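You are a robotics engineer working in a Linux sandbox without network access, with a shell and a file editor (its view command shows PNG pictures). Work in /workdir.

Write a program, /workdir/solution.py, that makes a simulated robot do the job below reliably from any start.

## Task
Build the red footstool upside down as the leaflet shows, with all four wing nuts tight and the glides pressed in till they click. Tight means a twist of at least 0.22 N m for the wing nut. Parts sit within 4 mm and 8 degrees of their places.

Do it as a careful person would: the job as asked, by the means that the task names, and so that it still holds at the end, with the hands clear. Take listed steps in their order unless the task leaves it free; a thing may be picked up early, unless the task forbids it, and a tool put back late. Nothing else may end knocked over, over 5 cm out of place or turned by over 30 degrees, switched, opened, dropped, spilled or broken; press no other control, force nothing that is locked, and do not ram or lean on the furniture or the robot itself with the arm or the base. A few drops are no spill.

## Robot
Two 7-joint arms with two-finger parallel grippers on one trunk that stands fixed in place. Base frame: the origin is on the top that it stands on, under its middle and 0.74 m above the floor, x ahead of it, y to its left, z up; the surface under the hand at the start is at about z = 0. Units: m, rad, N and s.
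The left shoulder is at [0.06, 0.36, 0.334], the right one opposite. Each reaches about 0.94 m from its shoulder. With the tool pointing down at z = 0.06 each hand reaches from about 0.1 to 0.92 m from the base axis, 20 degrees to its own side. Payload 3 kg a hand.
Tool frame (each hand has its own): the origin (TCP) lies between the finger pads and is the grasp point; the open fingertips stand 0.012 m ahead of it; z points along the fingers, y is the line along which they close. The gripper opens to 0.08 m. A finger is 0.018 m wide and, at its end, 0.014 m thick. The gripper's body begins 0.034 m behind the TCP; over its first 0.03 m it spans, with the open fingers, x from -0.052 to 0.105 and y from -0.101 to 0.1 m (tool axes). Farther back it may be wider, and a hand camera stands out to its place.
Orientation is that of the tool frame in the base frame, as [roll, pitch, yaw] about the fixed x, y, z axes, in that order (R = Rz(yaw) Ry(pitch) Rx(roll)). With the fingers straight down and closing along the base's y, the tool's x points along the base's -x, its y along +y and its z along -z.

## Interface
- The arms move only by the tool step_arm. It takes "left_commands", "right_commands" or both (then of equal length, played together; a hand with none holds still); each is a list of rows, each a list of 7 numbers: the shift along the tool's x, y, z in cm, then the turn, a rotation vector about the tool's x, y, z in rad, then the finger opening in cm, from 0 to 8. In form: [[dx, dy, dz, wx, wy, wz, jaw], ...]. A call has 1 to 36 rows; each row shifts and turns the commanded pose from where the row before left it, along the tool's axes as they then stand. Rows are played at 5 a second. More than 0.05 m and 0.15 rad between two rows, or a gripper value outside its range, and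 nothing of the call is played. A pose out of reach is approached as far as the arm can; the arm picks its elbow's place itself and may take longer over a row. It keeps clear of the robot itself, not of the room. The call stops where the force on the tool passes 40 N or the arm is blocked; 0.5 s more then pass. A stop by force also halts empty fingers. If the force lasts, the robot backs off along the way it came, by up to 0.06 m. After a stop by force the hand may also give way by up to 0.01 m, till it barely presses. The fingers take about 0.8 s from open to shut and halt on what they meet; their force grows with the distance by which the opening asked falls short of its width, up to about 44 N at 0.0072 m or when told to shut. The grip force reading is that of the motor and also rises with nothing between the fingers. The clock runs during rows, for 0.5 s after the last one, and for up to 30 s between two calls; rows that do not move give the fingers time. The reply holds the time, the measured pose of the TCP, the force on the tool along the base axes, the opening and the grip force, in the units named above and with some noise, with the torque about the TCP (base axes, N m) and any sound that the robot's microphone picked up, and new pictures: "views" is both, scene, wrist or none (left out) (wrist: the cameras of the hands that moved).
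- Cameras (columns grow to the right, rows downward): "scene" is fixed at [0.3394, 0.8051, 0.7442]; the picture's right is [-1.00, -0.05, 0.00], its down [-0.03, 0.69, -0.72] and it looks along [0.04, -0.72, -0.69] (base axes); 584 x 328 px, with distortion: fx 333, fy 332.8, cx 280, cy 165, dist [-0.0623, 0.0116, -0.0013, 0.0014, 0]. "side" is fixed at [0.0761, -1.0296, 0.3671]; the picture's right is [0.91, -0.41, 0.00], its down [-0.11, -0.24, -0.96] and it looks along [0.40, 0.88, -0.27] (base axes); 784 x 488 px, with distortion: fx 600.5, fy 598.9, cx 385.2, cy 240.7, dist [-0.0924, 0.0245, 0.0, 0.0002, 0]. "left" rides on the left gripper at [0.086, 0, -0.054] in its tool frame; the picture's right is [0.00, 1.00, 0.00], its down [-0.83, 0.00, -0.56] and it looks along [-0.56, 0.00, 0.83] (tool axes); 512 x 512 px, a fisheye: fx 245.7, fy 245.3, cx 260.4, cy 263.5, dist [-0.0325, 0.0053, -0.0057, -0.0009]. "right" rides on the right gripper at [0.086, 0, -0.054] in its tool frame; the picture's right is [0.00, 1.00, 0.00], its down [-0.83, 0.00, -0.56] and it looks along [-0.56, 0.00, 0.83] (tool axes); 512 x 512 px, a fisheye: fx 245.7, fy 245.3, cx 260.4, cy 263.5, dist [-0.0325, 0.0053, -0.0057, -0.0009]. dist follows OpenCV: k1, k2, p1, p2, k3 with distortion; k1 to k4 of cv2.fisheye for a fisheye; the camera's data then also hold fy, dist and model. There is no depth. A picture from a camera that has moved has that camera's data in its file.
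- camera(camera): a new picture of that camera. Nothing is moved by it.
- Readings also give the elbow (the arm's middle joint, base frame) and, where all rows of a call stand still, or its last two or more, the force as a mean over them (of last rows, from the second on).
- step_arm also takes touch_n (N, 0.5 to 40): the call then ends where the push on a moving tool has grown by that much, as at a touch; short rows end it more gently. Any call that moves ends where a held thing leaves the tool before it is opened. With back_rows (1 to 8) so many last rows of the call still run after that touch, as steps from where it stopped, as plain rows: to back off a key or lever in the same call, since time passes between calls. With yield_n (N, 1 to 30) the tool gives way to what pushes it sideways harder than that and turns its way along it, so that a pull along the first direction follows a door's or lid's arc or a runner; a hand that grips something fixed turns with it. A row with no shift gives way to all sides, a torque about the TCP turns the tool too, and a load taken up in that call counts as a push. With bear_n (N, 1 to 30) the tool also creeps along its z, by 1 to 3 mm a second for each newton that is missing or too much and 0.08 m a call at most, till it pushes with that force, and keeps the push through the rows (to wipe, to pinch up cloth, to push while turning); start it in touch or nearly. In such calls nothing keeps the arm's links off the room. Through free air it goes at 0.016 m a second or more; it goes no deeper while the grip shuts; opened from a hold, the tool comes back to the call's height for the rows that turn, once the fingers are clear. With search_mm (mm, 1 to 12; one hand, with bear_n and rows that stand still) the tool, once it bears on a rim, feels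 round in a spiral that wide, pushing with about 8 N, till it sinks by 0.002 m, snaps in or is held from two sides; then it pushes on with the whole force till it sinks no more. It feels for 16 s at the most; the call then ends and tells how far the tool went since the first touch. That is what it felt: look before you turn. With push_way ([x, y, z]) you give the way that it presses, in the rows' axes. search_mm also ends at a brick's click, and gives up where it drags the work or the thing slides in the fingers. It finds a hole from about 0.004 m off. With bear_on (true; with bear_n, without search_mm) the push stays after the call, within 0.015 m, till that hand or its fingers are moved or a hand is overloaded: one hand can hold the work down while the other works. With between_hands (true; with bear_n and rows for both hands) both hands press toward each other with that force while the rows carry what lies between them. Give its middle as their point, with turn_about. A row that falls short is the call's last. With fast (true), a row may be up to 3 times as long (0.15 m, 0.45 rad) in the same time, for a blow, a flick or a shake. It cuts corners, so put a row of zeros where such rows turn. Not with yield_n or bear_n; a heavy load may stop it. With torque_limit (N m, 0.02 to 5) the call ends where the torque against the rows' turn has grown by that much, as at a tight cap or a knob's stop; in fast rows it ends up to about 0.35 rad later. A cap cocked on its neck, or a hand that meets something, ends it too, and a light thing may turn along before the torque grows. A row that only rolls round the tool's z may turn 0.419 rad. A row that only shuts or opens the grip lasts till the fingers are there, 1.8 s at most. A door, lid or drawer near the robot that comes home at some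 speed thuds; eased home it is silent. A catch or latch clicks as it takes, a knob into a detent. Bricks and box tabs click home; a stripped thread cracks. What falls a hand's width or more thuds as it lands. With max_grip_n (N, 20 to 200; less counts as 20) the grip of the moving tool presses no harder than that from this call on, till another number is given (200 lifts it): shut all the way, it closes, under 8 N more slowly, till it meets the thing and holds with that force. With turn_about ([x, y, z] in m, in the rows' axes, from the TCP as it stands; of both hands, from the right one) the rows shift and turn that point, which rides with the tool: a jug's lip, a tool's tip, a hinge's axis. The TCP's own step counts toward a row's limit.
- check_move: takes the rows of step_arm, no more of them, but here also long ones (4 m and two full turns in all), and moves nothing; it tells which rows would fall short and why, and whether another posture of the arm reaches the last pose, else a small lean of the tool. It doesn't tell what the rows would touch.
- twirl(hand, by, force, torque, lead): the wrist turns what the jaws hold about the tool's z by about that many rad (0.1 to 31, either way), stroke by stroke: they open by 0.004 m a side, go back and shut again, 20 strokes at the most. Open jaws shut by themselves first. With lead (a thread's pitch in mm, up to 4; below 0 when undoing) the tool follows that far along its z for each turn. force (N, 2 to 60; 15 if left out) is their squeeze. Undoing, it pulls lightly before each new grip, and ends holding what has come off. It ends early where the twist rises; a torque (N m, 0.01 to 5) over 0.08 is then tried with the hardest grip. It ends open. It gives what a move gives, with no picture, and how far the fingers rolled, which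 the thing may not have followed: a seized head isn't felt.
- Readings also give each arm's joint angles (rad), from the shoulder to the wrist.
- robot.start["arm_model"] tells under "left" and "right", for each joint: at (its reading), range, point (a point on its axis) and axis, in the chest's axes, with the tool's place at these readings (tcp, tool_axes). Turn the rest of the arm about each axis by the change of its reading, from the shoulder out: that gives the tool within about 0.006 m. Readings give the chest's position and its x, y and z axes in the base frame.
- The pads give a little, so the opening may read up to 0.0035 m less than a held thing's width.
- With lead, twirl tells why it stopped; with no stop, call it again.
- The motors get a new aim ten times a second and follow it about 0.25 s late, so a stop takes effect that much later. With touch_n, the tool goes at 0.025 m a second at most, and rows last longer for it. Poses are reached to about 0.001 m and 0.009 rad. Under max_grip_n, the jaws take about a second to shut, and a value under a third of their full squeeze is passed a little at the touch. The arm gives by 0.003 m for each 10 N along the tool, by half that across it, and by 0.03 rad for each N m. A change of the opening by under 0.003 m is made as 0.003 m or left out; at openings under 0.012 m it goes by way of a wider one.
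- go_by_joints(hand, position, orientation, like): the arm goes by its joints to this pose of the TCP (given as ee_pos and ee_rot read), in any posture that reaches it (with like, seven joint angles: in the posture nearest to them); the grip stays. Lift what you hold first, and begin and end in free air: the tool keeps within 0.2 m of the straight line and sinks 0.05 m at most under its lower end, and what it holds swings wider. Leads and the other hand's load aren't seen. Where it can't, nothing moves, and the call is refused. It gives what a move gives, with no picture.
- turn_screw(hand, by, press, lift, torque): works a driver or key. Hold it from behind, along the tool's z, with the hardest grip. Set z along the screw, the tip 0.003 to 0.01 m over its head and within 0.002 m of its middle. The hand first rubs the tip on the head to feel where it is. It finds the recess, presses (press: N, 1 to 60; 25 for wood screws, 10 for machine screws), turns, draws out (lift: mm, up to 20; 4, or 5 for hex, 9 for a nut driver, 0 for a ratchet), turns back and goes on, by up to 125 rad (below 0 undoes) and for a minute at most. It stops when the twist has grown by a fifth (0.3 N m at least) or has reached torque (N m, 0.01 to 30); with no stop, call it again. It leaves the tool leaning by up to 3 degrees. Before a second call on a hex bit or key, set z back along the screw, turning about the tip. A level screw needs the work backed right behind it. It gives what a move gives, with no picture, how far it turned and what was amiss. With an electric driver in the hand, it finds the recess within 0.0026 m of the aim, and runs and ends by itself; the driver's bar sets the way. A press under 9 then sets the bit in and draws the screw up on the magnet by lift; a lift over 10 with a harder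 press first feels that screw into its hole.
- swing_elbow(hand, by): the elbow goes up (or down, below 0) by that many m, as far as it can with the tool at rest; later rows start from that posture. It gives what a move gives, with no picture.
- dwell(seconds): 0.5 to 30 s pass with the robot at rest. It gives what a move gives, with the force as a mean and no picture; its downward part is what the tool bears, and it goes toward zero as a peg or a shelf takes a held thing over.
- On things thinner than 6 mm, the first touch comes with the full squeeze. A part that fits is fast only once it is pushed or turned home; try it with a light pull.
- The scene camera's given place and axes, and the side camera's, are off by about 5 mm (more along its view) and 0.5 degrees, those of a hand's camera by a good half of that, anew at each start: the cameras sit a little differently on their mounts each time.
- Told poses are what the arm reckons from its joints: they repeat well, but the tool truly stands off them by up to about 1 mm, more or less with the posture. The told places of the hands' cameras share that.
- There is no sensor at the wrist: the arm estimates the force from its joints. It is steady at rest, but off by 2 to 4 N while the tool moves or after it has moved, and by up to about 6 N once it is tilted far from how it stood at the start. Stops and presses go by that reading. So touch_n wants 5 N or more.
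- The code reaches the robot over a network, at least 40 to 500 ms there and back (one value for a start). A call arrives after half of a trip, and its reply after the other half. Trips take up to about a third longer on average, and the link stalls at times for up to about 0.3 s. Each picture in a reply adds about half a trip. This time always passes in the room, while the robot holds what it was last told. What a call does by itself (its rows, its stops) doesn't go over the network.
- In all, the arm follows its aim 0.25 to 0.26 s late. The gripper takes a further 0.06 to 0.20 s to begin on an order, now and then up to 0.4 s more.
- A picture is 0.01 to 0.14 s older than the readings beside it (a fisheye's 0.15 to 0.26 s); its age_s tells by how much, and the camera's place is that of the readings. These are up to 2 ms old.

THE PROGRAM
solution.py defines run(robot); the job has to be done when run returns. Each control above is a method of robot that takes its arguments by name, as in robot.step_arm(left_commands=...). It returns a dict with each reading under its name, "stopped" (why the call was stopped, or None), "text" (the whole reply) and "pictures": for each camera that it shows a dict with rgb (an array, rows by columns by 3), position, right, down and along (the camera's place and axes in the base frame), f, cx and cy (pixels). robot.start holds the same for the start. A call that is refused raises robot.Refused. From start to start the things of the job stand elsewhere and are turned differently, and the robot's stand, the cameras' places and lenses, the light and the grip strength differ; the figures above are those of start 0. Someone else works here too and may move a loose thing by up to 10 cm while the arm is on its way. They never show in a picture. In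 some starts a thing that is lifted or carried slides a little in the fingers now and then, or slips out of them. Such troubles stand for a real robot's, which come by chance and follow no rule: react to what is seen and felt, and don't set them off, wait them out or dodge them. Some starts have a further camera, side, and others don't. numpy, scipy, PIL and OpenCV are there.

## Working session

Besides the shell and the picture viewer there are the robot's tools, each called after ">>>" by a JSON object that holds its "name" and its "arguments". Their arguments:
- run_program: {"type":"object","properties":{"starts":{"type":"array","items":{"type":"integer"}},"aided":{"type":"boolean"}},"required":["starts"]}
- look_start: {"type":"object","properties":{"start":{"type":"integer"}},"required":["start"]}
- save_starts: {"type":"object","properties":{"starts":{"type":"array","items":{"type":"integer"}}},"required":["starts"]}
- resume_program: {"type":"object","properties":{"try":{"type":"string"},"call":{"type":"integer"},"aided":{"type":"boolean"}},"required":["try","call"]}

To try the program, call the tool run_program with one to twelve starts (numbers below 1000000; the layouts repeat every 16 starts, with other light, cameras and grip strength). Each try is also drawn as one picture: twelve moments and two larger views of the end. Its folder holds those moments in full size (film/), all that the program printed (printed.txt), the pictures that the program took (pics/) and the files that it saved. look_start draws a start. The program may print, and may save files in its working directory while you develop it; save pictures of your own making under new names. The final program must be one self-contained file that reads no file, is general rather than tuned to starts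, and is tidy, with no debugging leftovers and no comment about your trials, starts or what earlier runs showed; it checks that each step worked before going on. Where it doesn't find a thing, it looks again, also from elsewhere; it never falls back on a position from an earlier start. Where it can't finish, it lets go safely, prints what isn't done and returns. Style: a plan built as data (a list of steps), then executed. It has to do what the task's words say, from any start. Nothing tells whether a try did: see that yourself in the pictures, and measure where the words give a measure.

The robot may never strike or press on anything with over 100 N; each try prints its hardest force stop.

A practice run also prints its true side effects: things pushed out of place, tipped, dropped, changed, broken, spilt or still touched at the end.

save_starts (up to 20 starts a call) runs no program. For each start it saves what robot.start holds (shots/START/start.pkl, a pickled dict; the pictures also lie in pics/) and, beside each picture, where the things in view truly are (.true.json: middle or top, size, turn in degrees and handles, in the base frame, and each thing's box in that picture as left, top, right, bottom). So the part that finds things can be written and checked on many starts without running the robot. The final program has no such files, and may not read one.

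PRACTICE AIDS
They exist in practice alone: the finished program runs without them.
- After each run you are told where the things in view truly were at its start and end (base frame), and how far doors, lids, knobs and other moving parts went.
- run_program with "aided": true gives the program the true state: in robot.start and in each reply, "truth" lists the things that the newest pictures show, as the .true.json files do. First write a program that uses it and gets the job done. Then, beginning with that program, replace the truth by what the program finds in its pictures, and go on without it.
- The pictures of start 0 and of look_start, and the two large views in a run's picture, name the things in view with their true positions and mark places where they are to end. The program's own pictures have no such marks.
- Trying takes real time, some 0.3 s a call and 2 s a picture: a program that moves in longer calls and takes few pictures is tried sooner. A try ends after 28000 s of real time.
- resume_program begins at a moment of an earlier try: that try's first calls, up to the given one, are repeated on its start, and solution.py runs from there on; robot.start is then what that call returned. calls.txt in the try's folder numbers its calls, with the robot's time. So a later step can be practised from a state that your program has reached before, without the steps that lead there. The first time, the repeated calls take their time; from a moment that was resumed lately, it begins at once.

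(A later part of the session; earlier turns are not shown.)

```bash
cd /workdir; wc -l src/*; cat src/60_plan*
```

```text
    91 src/00_head.py
   100 src/10_kin.py
   234 src/20_shapes.py
   116 src/25_parts.py
   200 src/30_room.py
   285 src/40_view.py
   301 src/45_find.py
   132 src/50_arm.py
   223 src/60_plan.py
   225 src/70_shop.py
    30 src/75_seats.py
    63 src/78_rake.py
   412 src/80_job.py
   191 src/85_nuts.py
    54 src/90_plan.py
  2657 total


# ---------------------------------------------------------------- grasps, and the choice of a way to move a part

class Grasp(NamedTuple):
    T: np.ndarray   # the tool's pose in the part's frame
    width: float
    cost: float = 0.0


SIGHT = unit(np.array([0.086, 0, -0.054]))  # from the grasp point to the camera
TIPS = np.array([(-9, 0, 12), (9, 0, 12), (-9, 0, -8), (9, 0, -8)]) * MM


def grasps(rest, width, points, depths=(0,), yaws=(0, 180), steepest=70, floors=(1, 3), cost=0.0):
    """Grasps at points (x, z in mm) of a part that rests in this pose, raised to keep the fingertips over a floor."""
    out = []
    for (x, z), depth, yaw, pitch in itertools.product(points, depths, yaws, range(-steepest, steepest + 1, 10)):
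        T = hand_down(apply(rest, (x * MM, 0, z * MM)), yaw * DEG, pitch * DEG) @ at(z=-depth)
        lifts = list(dict.fromkeys(max(0, floor - apply(T, TIPS)[:, 2].min() / MM) for floor in floors))
        out += [Grasp(inv(rest) @ raised(T, lift * MM), width * MM, cost + depth / 30 + abs(lift - lifts[0]) / 10) for lift in lifts]
    return out


def along(z, *xs):
    return [(x, z) for x in sorted({s * x for x in xs for s in (-1, 1)})]


def rail_grasps(rail, xs, end):
    upright, *flat, inverted = RESTS[rail]
    return grasps(upright, RAIL, along(41, *xs), (0, 5, 10), cost=0.3) + grasps(upright, RAIL, along(30, *xs[:2])) \
        + grasps(inverted, RAIL, along(8, 0, 35)) \
        + [g for rest in flat for g in grasps(rest, RAIL_TOP, along(RAIL_TOP / 2, xs[0], end))]


def cleat_grasps(cleat, end):
    upright, *on_edge = RESTS[cleat]
    return grasps(upright, CLEAT, along(6, 0, 12, 20, 26, 32, end)) \
        + [g for rest in on_edge for g in grasps(rest, CLEAT_TOP, along(6, 0, end), (6,))]


def askew(*angles):
    return [half + s * a for a in angles for s in (-1, 1) for half in (0, 180)]


LYING = [resting(LEG, Y, 94.6) @ turned(Z, a * DEG) for a in (0, 90, 180, 270)]
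GRASPS = {
    LEG: grasps(UPRIGHT, BEAD, [(0, 152)], (0, 4), ROUND, 90) + grasps(UPRIGHT, BEAD, [(0, 169)], (0, 5), ROUND, 90, cost=0.5)
    + grasps(UPRIGHT, 27, [(0, 100)], (0, 4), ROUND, 90, cost=0.1)
    + [g for rest in LYING for g in grasps(rest, BLOCK, [(0, 45)], (6, 18), steepest=50, cost=0.5)],
    LONG_RAIL: rail_grasps(LONG_RAIL, (0, 15, 22, 28, 35), 70),
    NOTCHED_RAIL: rail_grasps(NOTCHED_RAIL, (30, 40), 40) + [  # and those with which the camera passes over a leg
        Grasp(turned(Z, half) @ hand_down((-x * MM, 0, z * MM), 0, pitch * DEG), RAIL * MM, (z - 47) / 5) for half in (0, np.pi)
        for x, z, pitch in ((45, 47, 20), (45, 49, 20), (43, 49, 17), (41, 51, 15), (41, 53, 15), (36, 54, 10))],
    LONG_CLEAT: cleat_grasps(LONG_CLEAT, 95),
    SHORT_CLEAT: cleat_grasps(SHORT_CLEAT, 65),
    NUT: grasps(UPRIGHT, 13.5, [(0, 7)]) + grasps(UPRIGHT, 13.5, [(0, 7)], yaws=askew(10, 20), cost=0.4)
    + grasps(UPRIGHT, 17, [(0, 7)], yaws=askew(33), steepest=30, cost=1.5)
    + [g for rest in RESTS[NUT] for g in grasps(rest, WINGS, [(0, 15)], yaws=(90, 270), cost=0.8)],
    GLIDE: grasps(UPRIGHT, CAP, [(0, 16)], (0, 4), steepest=90, floors=(12, 9))
    + grasps(RESTS[GLIDE][-1], CAP, [(0, 16)]) + grasps(RESTS[GLIDE][-1], STEM, [(0, 5)], floors=(11,), cost=0.3)
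    + grasps(RESTS[GLIDE][2], GLIDE_TOP, [(0, GLIDE_TOP / 2)], yaws=(90, 270), steepest=0, floors=(1, 4), cost=1.0),
}
GRASPS[GLIDE] = [g._replace(cost=g.cost + 0.8 * (g.T[2, :3] @ SIGHT) ** 8) for g in GRASPS[GLIDE]]  # it is ill seen end on
HOVER = 0.065  # a part is looked at from this far above its grasp
REGRASP = 2.5  # what it costs to set a part down on the way


@dataclass(eq=False)
class Site:
    """A pose where a part is taken or left, the height from which the hand comes, and how far the part falls by itself."""
    T: np.ndarray
    high: float = HOVER
    drop: float = 0.0
    cost: float = 0.0
    body: Body = None
    seat: object = None
    slide: np.ndarray = None   # the part is moved on from here by that much, as a rake
    pushed: Body = None        # which pushes this part
    result: np.ndarray = None  # and leaves it in this pose


class Stop(NamedTuple):
    """A site, and the posture above it from which a hand with a certain grasp comes down by high."""
    site: Site
    posture: np.ndarray
    high: float


class Move(NamedTuple):
    cost: float
    arm: Arm
    grasp: Grasp
    start: Stop
    goal: Stop


class Access:
    """What it costs each hand to come to each of some sites with each grasp: guessed at first, worked out on demand."""

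    def __init__(self, planner, sites, spare):
        self.planner, self.sites, self.spare, self.stops = planner, sites, spare, {}
        self.cost = np.stack([self.guess(site) + site.cost for site in sites], -1)
        self.open = np.ones(self.cost.shape, np.float32)

    def guess(self, site):
        T, planner = raised(site.T, site.drop), self.planner
        if site.slide is None:
            return planner.guess(T, site.body and planner.skyline)
        swings = np.where(norm(planner.levers @ T[:2, :3].T) < 0.02, 0, np.inf)
        return np.float32(swings + np.max([planner.guess(pose(site.slide * share) @ T, planner.stout_skyline) for share in (0, 0.5, 1)], 0))

    def work_out(self, a, g, s):
        planner, site, grasp = self.planner, self.sites[s], self.planner.grasps[g]
        arm, part = planner.arms[a], apply(raised(site.T, site.drop), planner.shape.cloud)
        T, opening = raised(site.T, site.drop) @ grasp.T, grasp.width + self.spare
        high = site.high - site.drop + max(0, part[:, 2].max() - T[2, 3] - 0.01) * (site.slide is None)
        hand, but = hand_solids(opening), [site.body] if site.body else planner.bodies
        key = T[:3].round(4).tobytes(), round(high, 3), opening, site.body
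        if key not in planner.shafts:
            gaps = [hand.nearest(apply(inv(raised(T, h)), part)) for h in np.arange(0, high, 0.017)]
            clear = site.slide is not None or min(gaps) > min(0.001, gaps[0] - 0.0005 if grasp is planner.present else 1)
            planner.shafts[key] = planner.rooms[arm].shaft(T, high, hand_solids(opening, grasp.width), but) if clear else np.inf
        if planner.shafts[key] == np.inf:
            self.cost[:, g, s] = np.inf
            return 1
        if (arm, key) not in planner.postures:
            planner.postures[arm, key] = planner.rooms[arm].posture(T, high, hand, arm.q)
        cost, posture = planner.postures[arm, key]
        if site.slide is not None and cost < np.inf:
            room, poses = planner.rooms[arm], [pose(site.slide * share) @ T for share in np.linspace(0, 1, 5)]
            poses, load = [raised(T, high / 2), *poses, raised(poses[-1], high)], planner.shape.solids.moved(inv(grasp.T))
            least = min(room.along(posture, poses, hand, load), *(room.around_tool(P, hand) - 0.008 for P in poses))
            cost += 2 * max(0, 1 - least / 0.02) ** 2 if least > 0.002 else np.inf
        self.cost[a, g, s] += cost + planner.shafts[key]
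        self.open[a, g, s], self.stops[a, g, s] = 0, Stop(site, posture, high)
        return 5


class Planner:
    """Finds the hands and grasps that bring one of some like parts to a goal, if need be by setting it down in between."""

    def __init__(self, rooms, active, bodies, mishaps):
        self.rooms, self.arms, self.active, self.bodies, self.mishaps = rooms, list(rooms), active, bodies, mishaps
        self.shape, self.shafts, self.postures = bodies[0].shape, {}, {}
        others = [b for b in rooms[active].bodies if b not in bodies]
        self.skyline, self.stout_skyline = Skyline(others, self.arms), Skyline(others, self.arms, stout=True)
        self.present = Grasp(inv(active.in_hand), active.width + 0.001)
        self.grasps = GRASPS[self.shape] + [self.present] * bool(active.held)
        self.tools, widths, self.costs = map(np.array, zip(*self.grasps))
        corners = {width: hand_solids(width + SPARE).corners for width in set(widths)}
        self.corners = np.float32(apply(self.tools, np.array([corners[width] for width in widths])))
        self.levers = self.shape.cloud.mean(0) - self.tools[:, :3, 3]
        self.first = Access(self, [Site(T, cost=0.3 * (1 - b.score), body=b) for b in bodies for T in twins(b)], SPARE)
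        self.first.cost += [[[0.3 * (arm is not active)]] for arm in self.arms]
        if active.held:
            held = self.arms.index(active), len(self.grasps) - 1, 0
            self.first.cost[:] = np.inf
            self.first.cost[held], self.first.open[held], self.first.stops[held] = 0, 0, None

    def guess(self, T, skyline):
        """What each grasp of a part in this pose is likely to cost each hand, among the things of a skyline if one is given."""
        tools = T @ self.tools
        tilt = np.arccos(-tools[:, 2, 2].clip(-1, 1))
        cost = 0.6 * tilt + 0.4 * tilt ** 2 + 0.15 * (tools[:, 2, 0] < -0.4) + 3 * np.abs(tools[:, 2, 1]) + 8 * norm(self.levers @ T[:2, :3].T)
        for mishap in self.mishaps:
            cost += np.exp(-(norm(tools[:, :3, 3] - mishap[:3, 3]) / 0.015) ** 2 - ((tools - mishap)[:, :3, :3] ** 2).sum((1, 2)) / 0.3)
        fine = (tilt < 1.7) & (np.abs(tools[:, 2, 1]) < 0.6)
        fine[fine] = (self.corners[fine] @ np.float32(T[2, :3])).min(1) + T[2, 3] > 0.0003
        if skyline:
            fine[fine] = skyline.clears(tools[fine], apply(T, self.corners[fine, -48:]))
        spans = np.array([norm(tools[:, :2, 3] - 0.2 * tools[:, :2, 2] - arm.chain.shoulder[:2]) for arm in self.arms])
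        return np.float32(np.where(fine & (spans < 0.84), cost + np.abs(spans - 0.5) + 12 * (0.34 - spans).clip(0), np.inf))

    def ease(self):
        """What it costs at the least to take one of the parts."""
        for _ in range(400):
            costs = self.first.cost + self.costs[:, None] + 0.35 * self.first.open
            index = np.unravel_index(costs.argmin(), costs.shape)
            if costs[index] == np.inf or not self.first.open[index]:
                return costs[index]
            self.first.work_out(*index)
        return np.inf

    def cheapest(self, moves, doubt):
        """The cheapest chain of moves as far as is known, with doubt added for each end that is only guessed."""
        reach, trail = 0.0, []
        for take, leave in moves:
            taken = take.cost + doubt * take.open + reach
            left = ((taken.min(2) + np.float32(self.costs))[..., None] + leave.cost + doubt * leave.open).reshape(-1, len(leave.sites))
            reach = left.min(0)
            trail.append((take, leave, taken, left))
        s, ends = reach.argmin(), []
        for take, leave, taken, left in trail[::-1]:
            a, g = np.unravel_index(left[:, s].argmin(), taken.shape[:2])
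            ends = [(take, (a, g, taken[a, g].argmin())), (leave, (a, g, s))] + ends
            s = ends[0][1][2]
        return reach.min() + REGRASP * (len(moves) - 1), ends

    def route(self, moves, limit=np.inf):
        """The first move of a good chain, given as pairs of accesses for taking and leaving, or None."""
        effort = 0
        while effort < 4000:
            cost, ends = self.cheapest(moves, 0.35 + effort / 400)
            guessed = [(access, index) for access, index in ends[-1:] + ends[:-1] if access.open[index]]
            if cost - len(guessed) * effort / 400 >= limit:
                return None
            if not guessed:
                (take, start), (leave, goal) = ends[:2]
                return Move(cost, self.arms[start[0]], self.grasps[start[1]], take.stops[start], leave.stops[goal])
            effort += guessed[0][0].work_out(*guessed[0][1])
        return None

    def best(self, goals, spots):
        """The first move towards one of the goals; spots gives the sites where the part may be set down."""
        last = Access(self, goals, LET_GO)
        move = self.route([(self.first, last)])
        sites = spots() if not move or move.cost > 2 * REGRASP + 1 else []
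        if sites:
            down, up = Access(self, sites, LET_GO), Access(self, [Site(site.T) for site in sites], SPARE)
            move = self.route([(self.first, down), (up, last)], move.cost if move else np.inf) or move \
                or self.route([(self.first, down), (up, down), (up, last)])
        return move
```

```bash
cd /workdir; cat src/80_job*
```

```text
# ---------------------------------------------------------------- taking parts and setting them in

HOPS = np.concatenate([np.zeros((2, 3)), ring(6)[[0, 3, 1, 4, 2, 5]] * 0.0013, ring(4) * 0.0025])
PADS = np.array([(x, 0, z) for x in (-7, 0, 7) for z in (-8, 0, 9)]) * MM
SLIPS = [(slide, swing, 0.85) for slide in (0, 0.011, 0.022) for swing in (0, -0.27, 0.27)] \
    + [(0, side * swing, 0.5) for swing in (0.5, 0.75, 1, 1.25, 1.5) for side in (-1, 1)]  # and the score that makes each needless
STANDS = {shape: [UPRIGHT] + [resting(shape, Y, angle) for angle in angles] for shape, angles in (
    (LEG, ()), (LONG_RAIL, (90, -90)), (NOTCHED_RAIL, (90, -90)), (LONG_CLEAT, ()), (SHORT_CLEAT, ()), (NUT, ()), (GLIDE, (50, 90)))}


class Builder(Workplace):
    """Moves parts from the table into the stool."""

    def __init__(self, robot):
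        super().__init__(robot)
        self.mishaps, self.clicked, self.upset = [], set(), False

    def target(self, seat):
        return (self.built[seat.base] if seat.base else self.top).T @ seat.T

    def sits(self, body, seat):
        T = inv(self.target(seat)) @ twins(body)[0]
        return any(np.less(gap(T, turned(Z, a * DEG)), (0.004, 0.2)).all() for a in seat.turns)

    def spots(self, body, any_rest=False):
        """Sites where a part may be set down to be taken anew: on free stretches of the table, a nut also on a leg."""
        shape, skyline = body.shape, Skyline([b for b in self.bodies + self.fixed if b is not self.active.held], self.arms)
        rests = RESTS.get(shape, [UPRIGHT] + LYING)
        present = min(rests, key=lambda rest: norm(rest[2, :3] - twins(body)[0][2, :3]))
        rests = [(rest, 0.6 * (rest is not UPRIGHT)) for rest in STANDS[shape]]
        rests += [(present, 0.6)] * (any_rest and not any(np.allclose(present, rest) for rest in STANDS[shape]))
        if any_rest and body is self.active.held:  # at a pinch it is let go just as it hangs
            hanging = hand_down((0, 0, 0)) @ self.active.in_hand
            rests.append((raised(hanging, 0.002 - apply(hand_down((0, 0, 0)), self.active.solids.corners)[:, 2].min()), 8))
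        xs, ys = np.arange(0.16, 0.62, 0.02), np.arange(self.ends[0] + 0.14, self.ends[1] - 0.14, 0.02)
        places, sites = np.stack(np.meshgrid(xs, ys, [0]), -1).reshape(-1, 3), []
        tall, low = skyline.distances(0.04), skyline.distances(0.003)
        worth = np.minimum(tall, 2 * low).clip(max=0.15)[skyline.cells(places)] - 0.08 * np.abs(places[:, 1])
        for _ in range(5):
            place, cramped = places[worth.argmax()], 0.15 - tall[skyline.cells(places[worth.argmax()])].clip(max=0.15)
            worth[norm(places - place) < 0.15] = -2
            for (rest, cost), yaw in itertools.product(rests, ROUND):
                T = laid(shape, rest, place, yaw)
                if low[skyline.cells(apply(T, shape.cloud))].min() > 0.015:
                    sites += [Site(T, drop=drop, cost=cost + drop / 0.012 + 20 * cramped * any_rest)
                              for drop in ((0, 0.006, 0.012, 0.018) if shape is GLIDE else (0, 0.003))]
        if shape is NUT and not any_rest:
            sites += [Site(self.built[seat].T @ seat_pose(0, 0, LEG_TOP, yaw), cost=0.4) for seat in LEG_SEATS for yaw in ROUND]
        return sites

    def planner(self, parts, bodies=None):
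        return Planner({arm: self.room(arm, bodies) for arm in self.arms}, self.active, parts, self.mishaps)

    def choose(self, seats):
        """The next move towards one of the seats; parts that lie awkwardly go first, while there is most room."""
        shape = seats[0].shape
        goals = [Site(self.target(seat) @ turned(Z, a * DEG), seat.high, drop, 10 * drop, seat=seat)
                 for seat in seats for a in seat.turns for drop in seat.drops]
        bodies = [self.active.held] if self.active.held else self.loose(shape)
        misplaced = [b for b in bodies if any(overlap(b, Body(shape, goal.T)) > 0.05 for goal in goals)]
        awkward = [b for b in bodies if twins(b)[0][2, 2] < 0.9]
        for group in [misplaced] if misplaced else [awkward, [b for b in bodies if b not in awkward]]:
            move = group and self.planner(group).best(goals, lambda: self.spots(group[0]))
            if move:
                return move
        return None

    def see(self, body, views):
        """Fits a loose part anew, which has to be about where it was."""
        free, others = ON_TABLE if on_table(body) else leeway(1.5, 1.5), [b for b in self.things if b is not body]
        seen = slid(self.refit(body, views, free, 3 * free), views, others, 3 * free)
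        if seen.score < 0.32:
            self.lose(body)
            raise Trouble(f'the {body.shape.name} is not where it was')
        if body.shape is LEG:
            turn_to_slots(seen, views, others, bias=0.5)
        body.T, body.score = seen.T, seen.score

    def see_held(self, arm, view, carried=True):
        """Measures how the part sits in the fingers, where it may have slid and swung if it was carried; tells whether that is known."""
        shape, others = arm.held.shape, [b for b in self.things if b is not arm.held]
        if len(Trace(arm.held, view, others, 0)) < 8:  # a leg hides it
            return True
        wide, down = leeway((4, 0.4, 4), (0.7, 5, 1.5), arm.T), unit(-arm.T[2, :3] * (1, 0, 1))
        best = self.refit(arm.held, [view], leeway((1.5, 0.4, 1), (0.7, 1.5, 1.5), arm.T), wide)
        best.score += 0.1
        if shape is NUT:  # the jaws turn its wings
            guesses = [(arm.in_hand @ turned(Z, angle * DEG), 0.85) for angle in range(-48, 49, 8)]
        else:
            guesses = [(turned(Y, swing) @ pose(down * slide) @ arm.in_hand, enough) for slide, swing, enough in SLIPS]
        for in_hand, enough in guesses if carried and shape is not GLIDE else ():
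            if best.score < enough and (shape is NUT or shape.solids.distance(apply(inv(in_hand), PADS)).min() < 0):
                seen = fit(Body(shape, arm.T @ in_hand), [view], others, wide)
                inside = -hand_solids(arm.width).nearest(apply(inv(arm.T) @ seen.T, shape.cloud))
                if seen.score > max(best.score, 0.95 - enough) and inside < (0.002 if shape is NUT else 0.006):
                    best = seen
        arm.held.score = best.score
        if best.score > 0.25:
            arm.held.T, arm.in_hand = best.T, inv(arm.T) @ best.T
        return best.score > 0.33 or shape is GLIDE

    def draw_off(self, arm):
        """Draws the held part off an arm's base, on which it would catch as it is lifted."""
        points, bases = apply(arm.held.T, arm.held.shape.cloud) * (1, 1, 0), [a.chain.shoulder * (1, 1, 0) for a in self.arms]
        out = np.concatenate([points - points.clip(base - 0.08 * X, base) for base in bases])
        out = out[norm(out).argmin()]
        for clear in (0.1, 0.092, 0.084):
            T = pose(unit(out) * (clear - norm(out)) + 0.004 * Z) @ arm.aim
            if norm(out) < clear - 0.006 and self.room(arm).shaft(T, HOVER, arm.solids) < np.inf:
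                arm.feel(T)
                break

    def take(self, move):
        """Takes a part and lifts it; tells False, with nothing done, where it stands too far from where it was thought to."""
        arm, grasp, site = move.arm, move.grasp, move.start.site
        body, site.body.T = site.body, site.T
        arm.fingers(grasp.width + SPARE)
        self.travel(arm, move.start.posture)
        for high in (0.03, 0):
            self.see(body, [self.look(arm)])
            if np.greater(gap(body.T @ grasp.T, site.T @ grasp.T), (0.006, 0.15)).any():
                self.mishaps.append(site.T @ grasp.T)
                arm.rise()
                return False
            arm.feel(raised(body.T @ grasp.T, high))
        arm.fingers(0)
        if arm.empty or not 0.6 * (HUB_LOW * MM if body.shape is NUT else grasp.width) < arm.width < grasp.width + 0.004:
            raise Trouble(f'the fingers missed the {body.shape.name}')
        arm.held, arm.in_hand = body, inv(grasp.T)
        self.draw_off(arm)
        arm.rise()
        if not self.see_held(arm, self.look(arm)):
            arm.move(raised(arm.aim, (site.T @ grasp.T - arm.aim)[2, 3]), 0.02, touch_n=8)
            self.leave(arm, site.T)
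            raise Trouble(f'the {body.shape.name} did not sit in the fingers as it should')
        return True

    def carry(self, move, finish):
        """Takes the part, unless it is held, and finishes the move; the end at which that goes wrong is dearer from then on."""
        arm, stop = move.arm, move.start
        try:
            if arm.held or self.take(move):
                stop = move.goal
                finish(move)
        except Trouble:
            if stop is move.start or not arm.empty:
                self.mishaps.append(stop.site.T @ move.grasp.T)
            raise

    def leave(self, arm, T):
        """Lets go of the held part, withdraws, and looks whether it stays in this pose."""
        body = arm.held
        arm.let_go()
        body.T = T
        arm.rise()
        return body, self.look(arm)

    def set_down(self, move):
        arm, site = move.arm, move.goal.site
        self.travel(arm, move.goal.posture)
        known = self.see_held(arm, self.look(arm))
        goal = site.T @ inv(arm.in_hand)
        if known:
            arm.feel(raised(goal, site.drop + 0.008))
        arm.move(raised(goal, site.drop or -0.002), 0.006 if known else 0.015, touch_n=6 if known else 10)
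        body, view = self.leave(arm, site.T)
        self.see(body, [view])

    def put_aside(self, body):
        """Takes a part, unless one is held already, and sets it down in the open."""
        body = self.active.held or body
        spots = self.spots(body, any_rest=True)
        move = spots and self.planner([body]).best(spots, list)
        if not move:
            raise NoRoom(f'the {body.shape.name} cannot be set aside')
        self.carry(move, self.set_down)

    def push(self, move):
        """Sets the held rake down behind a part and pushes that along, if the rake hangs as it should."""
        arm, site = move.arm, move.goal.site
        self.travel(arm, move.goal.posture)
        known = self.see_held(arm, self.look(arm))
        goal = raised(site.T, site.drop) @ inv(arm.in_hand)
        if known and np.less(gap(goal, site.T @ move.grasp.T), (0.03, 0.15)).all():
            arm.reach(raised(goal, move.goal.high), 0.05)
            arm.feel(goal)
            arm.move(pose(site.slide) @ goal, 0.025, touch_n=20)
            arm.move(pose(unit(site.slide) * -0.004) @ arm.aim)
            arm.rise()
            site.pushed.T = site.result
        self.mishaps.append(site.T @ move.grasp.T)

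    def rake(self, part):
        """Pushes a part towards the open with the end of a rail or a cleat, or brings that to where a hand can take it for this."""
        nook = Nook(self.planner([part]))
        options = [([b for b in self.loose(shape) if b is not part], list(nook.sites(shape))) for shape in RAKES]
        options = [(self.planner(rakes), sites, self.spots(rakes[0])) for rakes, sites in options if rakes and sites]
        move = min(filter(None, (planner.best(sites, list) for planner, sites, _ in options)), key=lambda move: move.cost, default=None) \
            or next(filter(None, (planner.best(sites, spots.copy) for planner, sites, spots in options[::-1])), None)
        if not move:
            raise NoRoom(f'the {part.shape.name} cannot be raked out')
        self.carry(move, self.push if move.goal.site.pushed else self.set_down)
        if move.arm.held:
            self.put_aside(move.arm.held)
            self.review(part.middle)

    def loosen(self, part):
        """Takes a step towards getting a part into the open: sets it or a neighbour aside, or rakes it out."""
        gaps = {b: part.shape.solids.distance(apply(inv(part.T) @ b.T, b.shape.cloud)).min() for b in self.loose(*PARTS)} | {part: -1}
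        ways = [(gaps[b], self.put_aside, b) for b in gaps if gaps[b] < 0.15] + [(0.04, self.rake, part)]
        for _, action, body in sorted(ways, key=lambda way: way[0]):
            with contextlib.suppress(NoRoom):
                return action(body)
            if self.active.held:
                break
        raise NoRoom(f'the {part.shape.name} is out of reach')

    def shut_in(self, part):
        """Whether a part will be hard to take once the stool stands, which may creep towards a glide as the nuts are turned."""
        stool = [Body(seat.shape, self.target(seat)) for seat in LEG_SEATS + LONG_RAIL_SEATS + NOTCHED_RAIL_SEATS]
        creep = pose(unit((part.middle - self.top.middle) * (1, 1, 0)) * 0.03)
        stool += [Body(b.shape, creep @ b.T) for b in stool + [self.top] if part.shape is GLIDE]
        return self.planner([part], stool + [b for b in self.bodies if b.shape not in PARTS] + [part]).ease() > 4

    def make_room(self, targets):
        """Moves those parts to the open that are shut in, or that the stool would shut in."""
        given_up = []
        for shape in PARTS:
            self.find(shape, 6 if self.built else 3 * (shape in self.lost))
        for _ in range(20):
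            part = self.active.held or next((b for b in self.loose(*PARTS) if b not in given_up and self.shut_in(b)), None)
            if not part:
                break
            try:
                self.loosen(part)
            except NoRoom:
                given_up.append(part)
            self.find(part.shape, 3 * (part not in self.bodies))
        return targets[0]

    def see_base(self, seat, view, again=False):
        """Fits anew what a seat belongs to; where that has only just been done, the hand may shade it."""
        seen = self.see_top([view])
        if seat.base:
            leg = self.refit(self.built[seat.base], [view], leeway((1.5, 1.5, 0.7), (0.7, 0.7, 1)))
            if leg.score > 0.4:
                self.built[seat.base].T, seen = leg.T, True
        if not seen and not again:
            raise Trouble('the stool is not where it was')

    def push_in(self, arm, goal, seat, drop):
        """Lowers the held part into its seat by feel; tells whether it went in."""
        for force in (8, 20):
            arm.move(raised(goal, drop or -0.002 - force / 3000), 0.008, touch_n=force)
            high = arm.T[2, 3] - goal[2, 3]
            if seat.shape is NUT:
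                arm.move(raised(arm.aim, 0.007), 0.005, touch_n=7)
                return arm.T[2, 3] - goal[2, 3] - high < 0.003 and abs(high) < 0.006
            if high < drop + 0.003 or high > seat.stages[-1] - 0.003:
                break
        return high < drop + 0.003

    def wiggle_in(self, arm, goal, seat, stage):
        """Circles a long part down past an edge, on which it would swing unfelt; tells whether both its ends are in."""
        circle = [pose(way * 0.002) @ raised(goal, stage + 0.0025 - k * 0.0002) for k, way in enumerate(np.tile(ring(6), (5, 1)))]
        arm.play(circle + [raised(goal, stage - h) for h in (0.004, 0.005, 0.006)], touch_n=14)
        known = self.see_held(arm, self.look(arm), carried=False)
        ends = apply(inv(self.target(seat)) @ twins(arm.held)[0], ends_of(seat.shape) * X)
        return known and ends[:, 2].max() < stage - 0.0025

    def insert(self, move):
        """Brings the held part into a seat, unless what is seen on the way calls for another plan."""
        arm, site, seat = move.arm, move.goal.site, move.goal.site.seat
        turn, stages, hops = inv(self.target(seat)) @ site.T, list(seat.stages), list(HOPS)

        def sight(again=True):
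            view = self.look(arm)
            if not self.see_held(arm, view):
                raise Trouble(f'the {seat.shape.name} is not to be seen in the fingers')
            self.see_base(seat, view, again)
            return aim()

        def aim():
            return pose(hops[0]) @ self.target(seat) @ turn @ inv(arm.in_hand)

        def astray(goal, leeway):
            return np.greater(gap(goal, site.T @ move.grasp.T), leeway).any()

        self.travel(arm, move.goal.posture)
        goal, clicks = sight(again=False), arm.clicks
        if astray(goal, (0.005, 0.08)):
            return
        arm.reach(raised(goal, move.goal.high + site.drop))
        arm.feel(raised(goal, stages[0] + 0.008))
        goal = sight()
        while stages:
            if astray(goal, (0.008, 0.15)):
                return arm.rise()
            arm.feel(raised(goal, stages[0] + 0.004))
            passed = seat.shape not in LONG_PARTS or self.wiggle_in(arm, goal, seat, stages[0])
            if passed and (len(stages) > 1 or self.push_in(arm, aim(), seat, site.drop)):
                goal, stages = aim(), stages[1:]
                continue
            arm.reach(raised(goal, stages[0] + 0.005), 0.03)
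            if len(hops) == 1:
                arm.rise()
                self.put_aside(arm.held)
                raise Trouble(f'the {seat.shape.name} does not go in')
            hops.pop(0)
            goal = sight()
        self.clicked |= {seat} if arm.clicks > clicks else set()
        body, view = self.leave(arm, self.target(seat) @ turn)
        self.see_base(seat, view, again=True)
        body.T = self.target(seat) @ turn
        self.see_seated(body, seat, view)

    def see_seated(self, body, seat, view):
        """Fits a part that was left in a seat; where one view does not show it there, more are taken."""
        if seat.shape is GLIDE:
            near_side = body.middle + unit((view.T[:3, 3] - body.middle) * (1, 1, 0)) * 0.007 + Z * 0.0055
            there = likeness('pale', view.read(view.project(near_side + ring(8) * 0.003))).mean() > 0.6
        else:
            leeways = [leeway((1, 1, 0.2), (0.3, 0.3, 1.5))] + [leeway((2, 2, 10), (4, 4, 2))] * (seat.shape in LONG_PARTS)
            seen = self.refit(body, [view], *leeways)
            if seat.shape is not NUT and not (seen.score > 0.45 and self.sits(seen, seat)):
                seen = self.refit(body, [view] + self.look_around(body.middle), *leeways)
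            body.T, there = seen.T, seen.score > 0.42 or seat.shape is NUT
        if not there:
            self.lose(body)
            raise Trouble(f'the {seat.shape.name} is not to be seen in its place')

    def set_in(self, seats):
        """Fills one of the seats, and gives that seat once its part has been seen in it."""
        shape = seats[0].shape
        for attempt in range(10):
            if self.active.held and self.active.held.shape is not shape:
                self.put_aside(self.active.held)
            if not self.active.held:
                for body, seat in itertools.product(self.loose(shape), seats):
                    if self.sits(body, seat):
                        self.built[seat] = body
                        return seat
                if self.lacks(shape) and not (attempt and self.loose(shape)):
                    self.find(shape, 3 if self.loose(shape) else 8)
                    continue
            if not self.loose(shape):
                raise Trouble(f'no {shape.name} is to be seen')
            move = self.choose(seats)
            if move:
                self.carry(move, self.insert if move.goal.site.seat else self.set_down)
                continue
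            part = self.active.held or self.loose(shape)[attempt % len(self.loose(shape))]
            try:
                self.loosen(part)
            except NoRoom:
                if self.active.held or not self.replace(part):
                    raise
        raise Trouble(f'the {shape.name} does not get to its place')

    def see_slots(self, leg, views):
        """Makes sure of the sides on which a leg has its slots, with more views where these leave a doubt."""
        if turn_to_slots(copy.copy(leg), views, [b for b in self.things if b is not leg]) < 0.6:
            views = views + self.look_around(leg.middle)
        turn_to_slots(leg, views, self.things, bias=0.1)

    def check_slots(self, groups):
        """Looks whether each leg has its slots inward, and sets it in anew where it has not."""
        for seat in groups[0]:
            if seat not in self.built:
                self.set_in([seat])
        views = self.look_around(self.top.middle)
        for seat in groups[0]:
            self.see_slots(self.built[seat], views)
            if not self.sits(self.built[seat], seat):
                del self.built[seat]
                raise Trouble('a leg has its slots the wrong way')
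        return groups[0]

    def lay_out(self, shapes):
        """Finds the top and the parts."""
        views = self.survey()
        for shape in PARTS:
            self.find(shape, 2)
        for leg in self.loose(LEG):
            self.see_slots(leg, views)
        return shapes[0]

    def recover(self):
        """After trouble: frees the hand, withdraws it, and looks what has become of the things around it."""
        arm, self.upset = self.active, False
        place = arm.T[:3, 3]
        if arm.held and arm.empty:
            self.lose(arm.held)
            arm.held = None
        elif arm.width > arm.opening + 0.002 and not arm.held:
            arm.let_go()
        if arm.ceiling > place[2] + 0.01:
            self.mishaps.append(arm.aim)
        arm.rise()
        if arm.held and not self.see_held(arm, self.look(arm)):
            self.put_aside(arm.held)
        if self.bodies:
            self.review(place)

    def stand_back(self, postures):
        """Sets down what a hand still holds, and parks both arms."""
        if self.active.held:
            self.put_aside(self.active.held)
        self.travel(self.active, postures[0])
        return postures[0]
```

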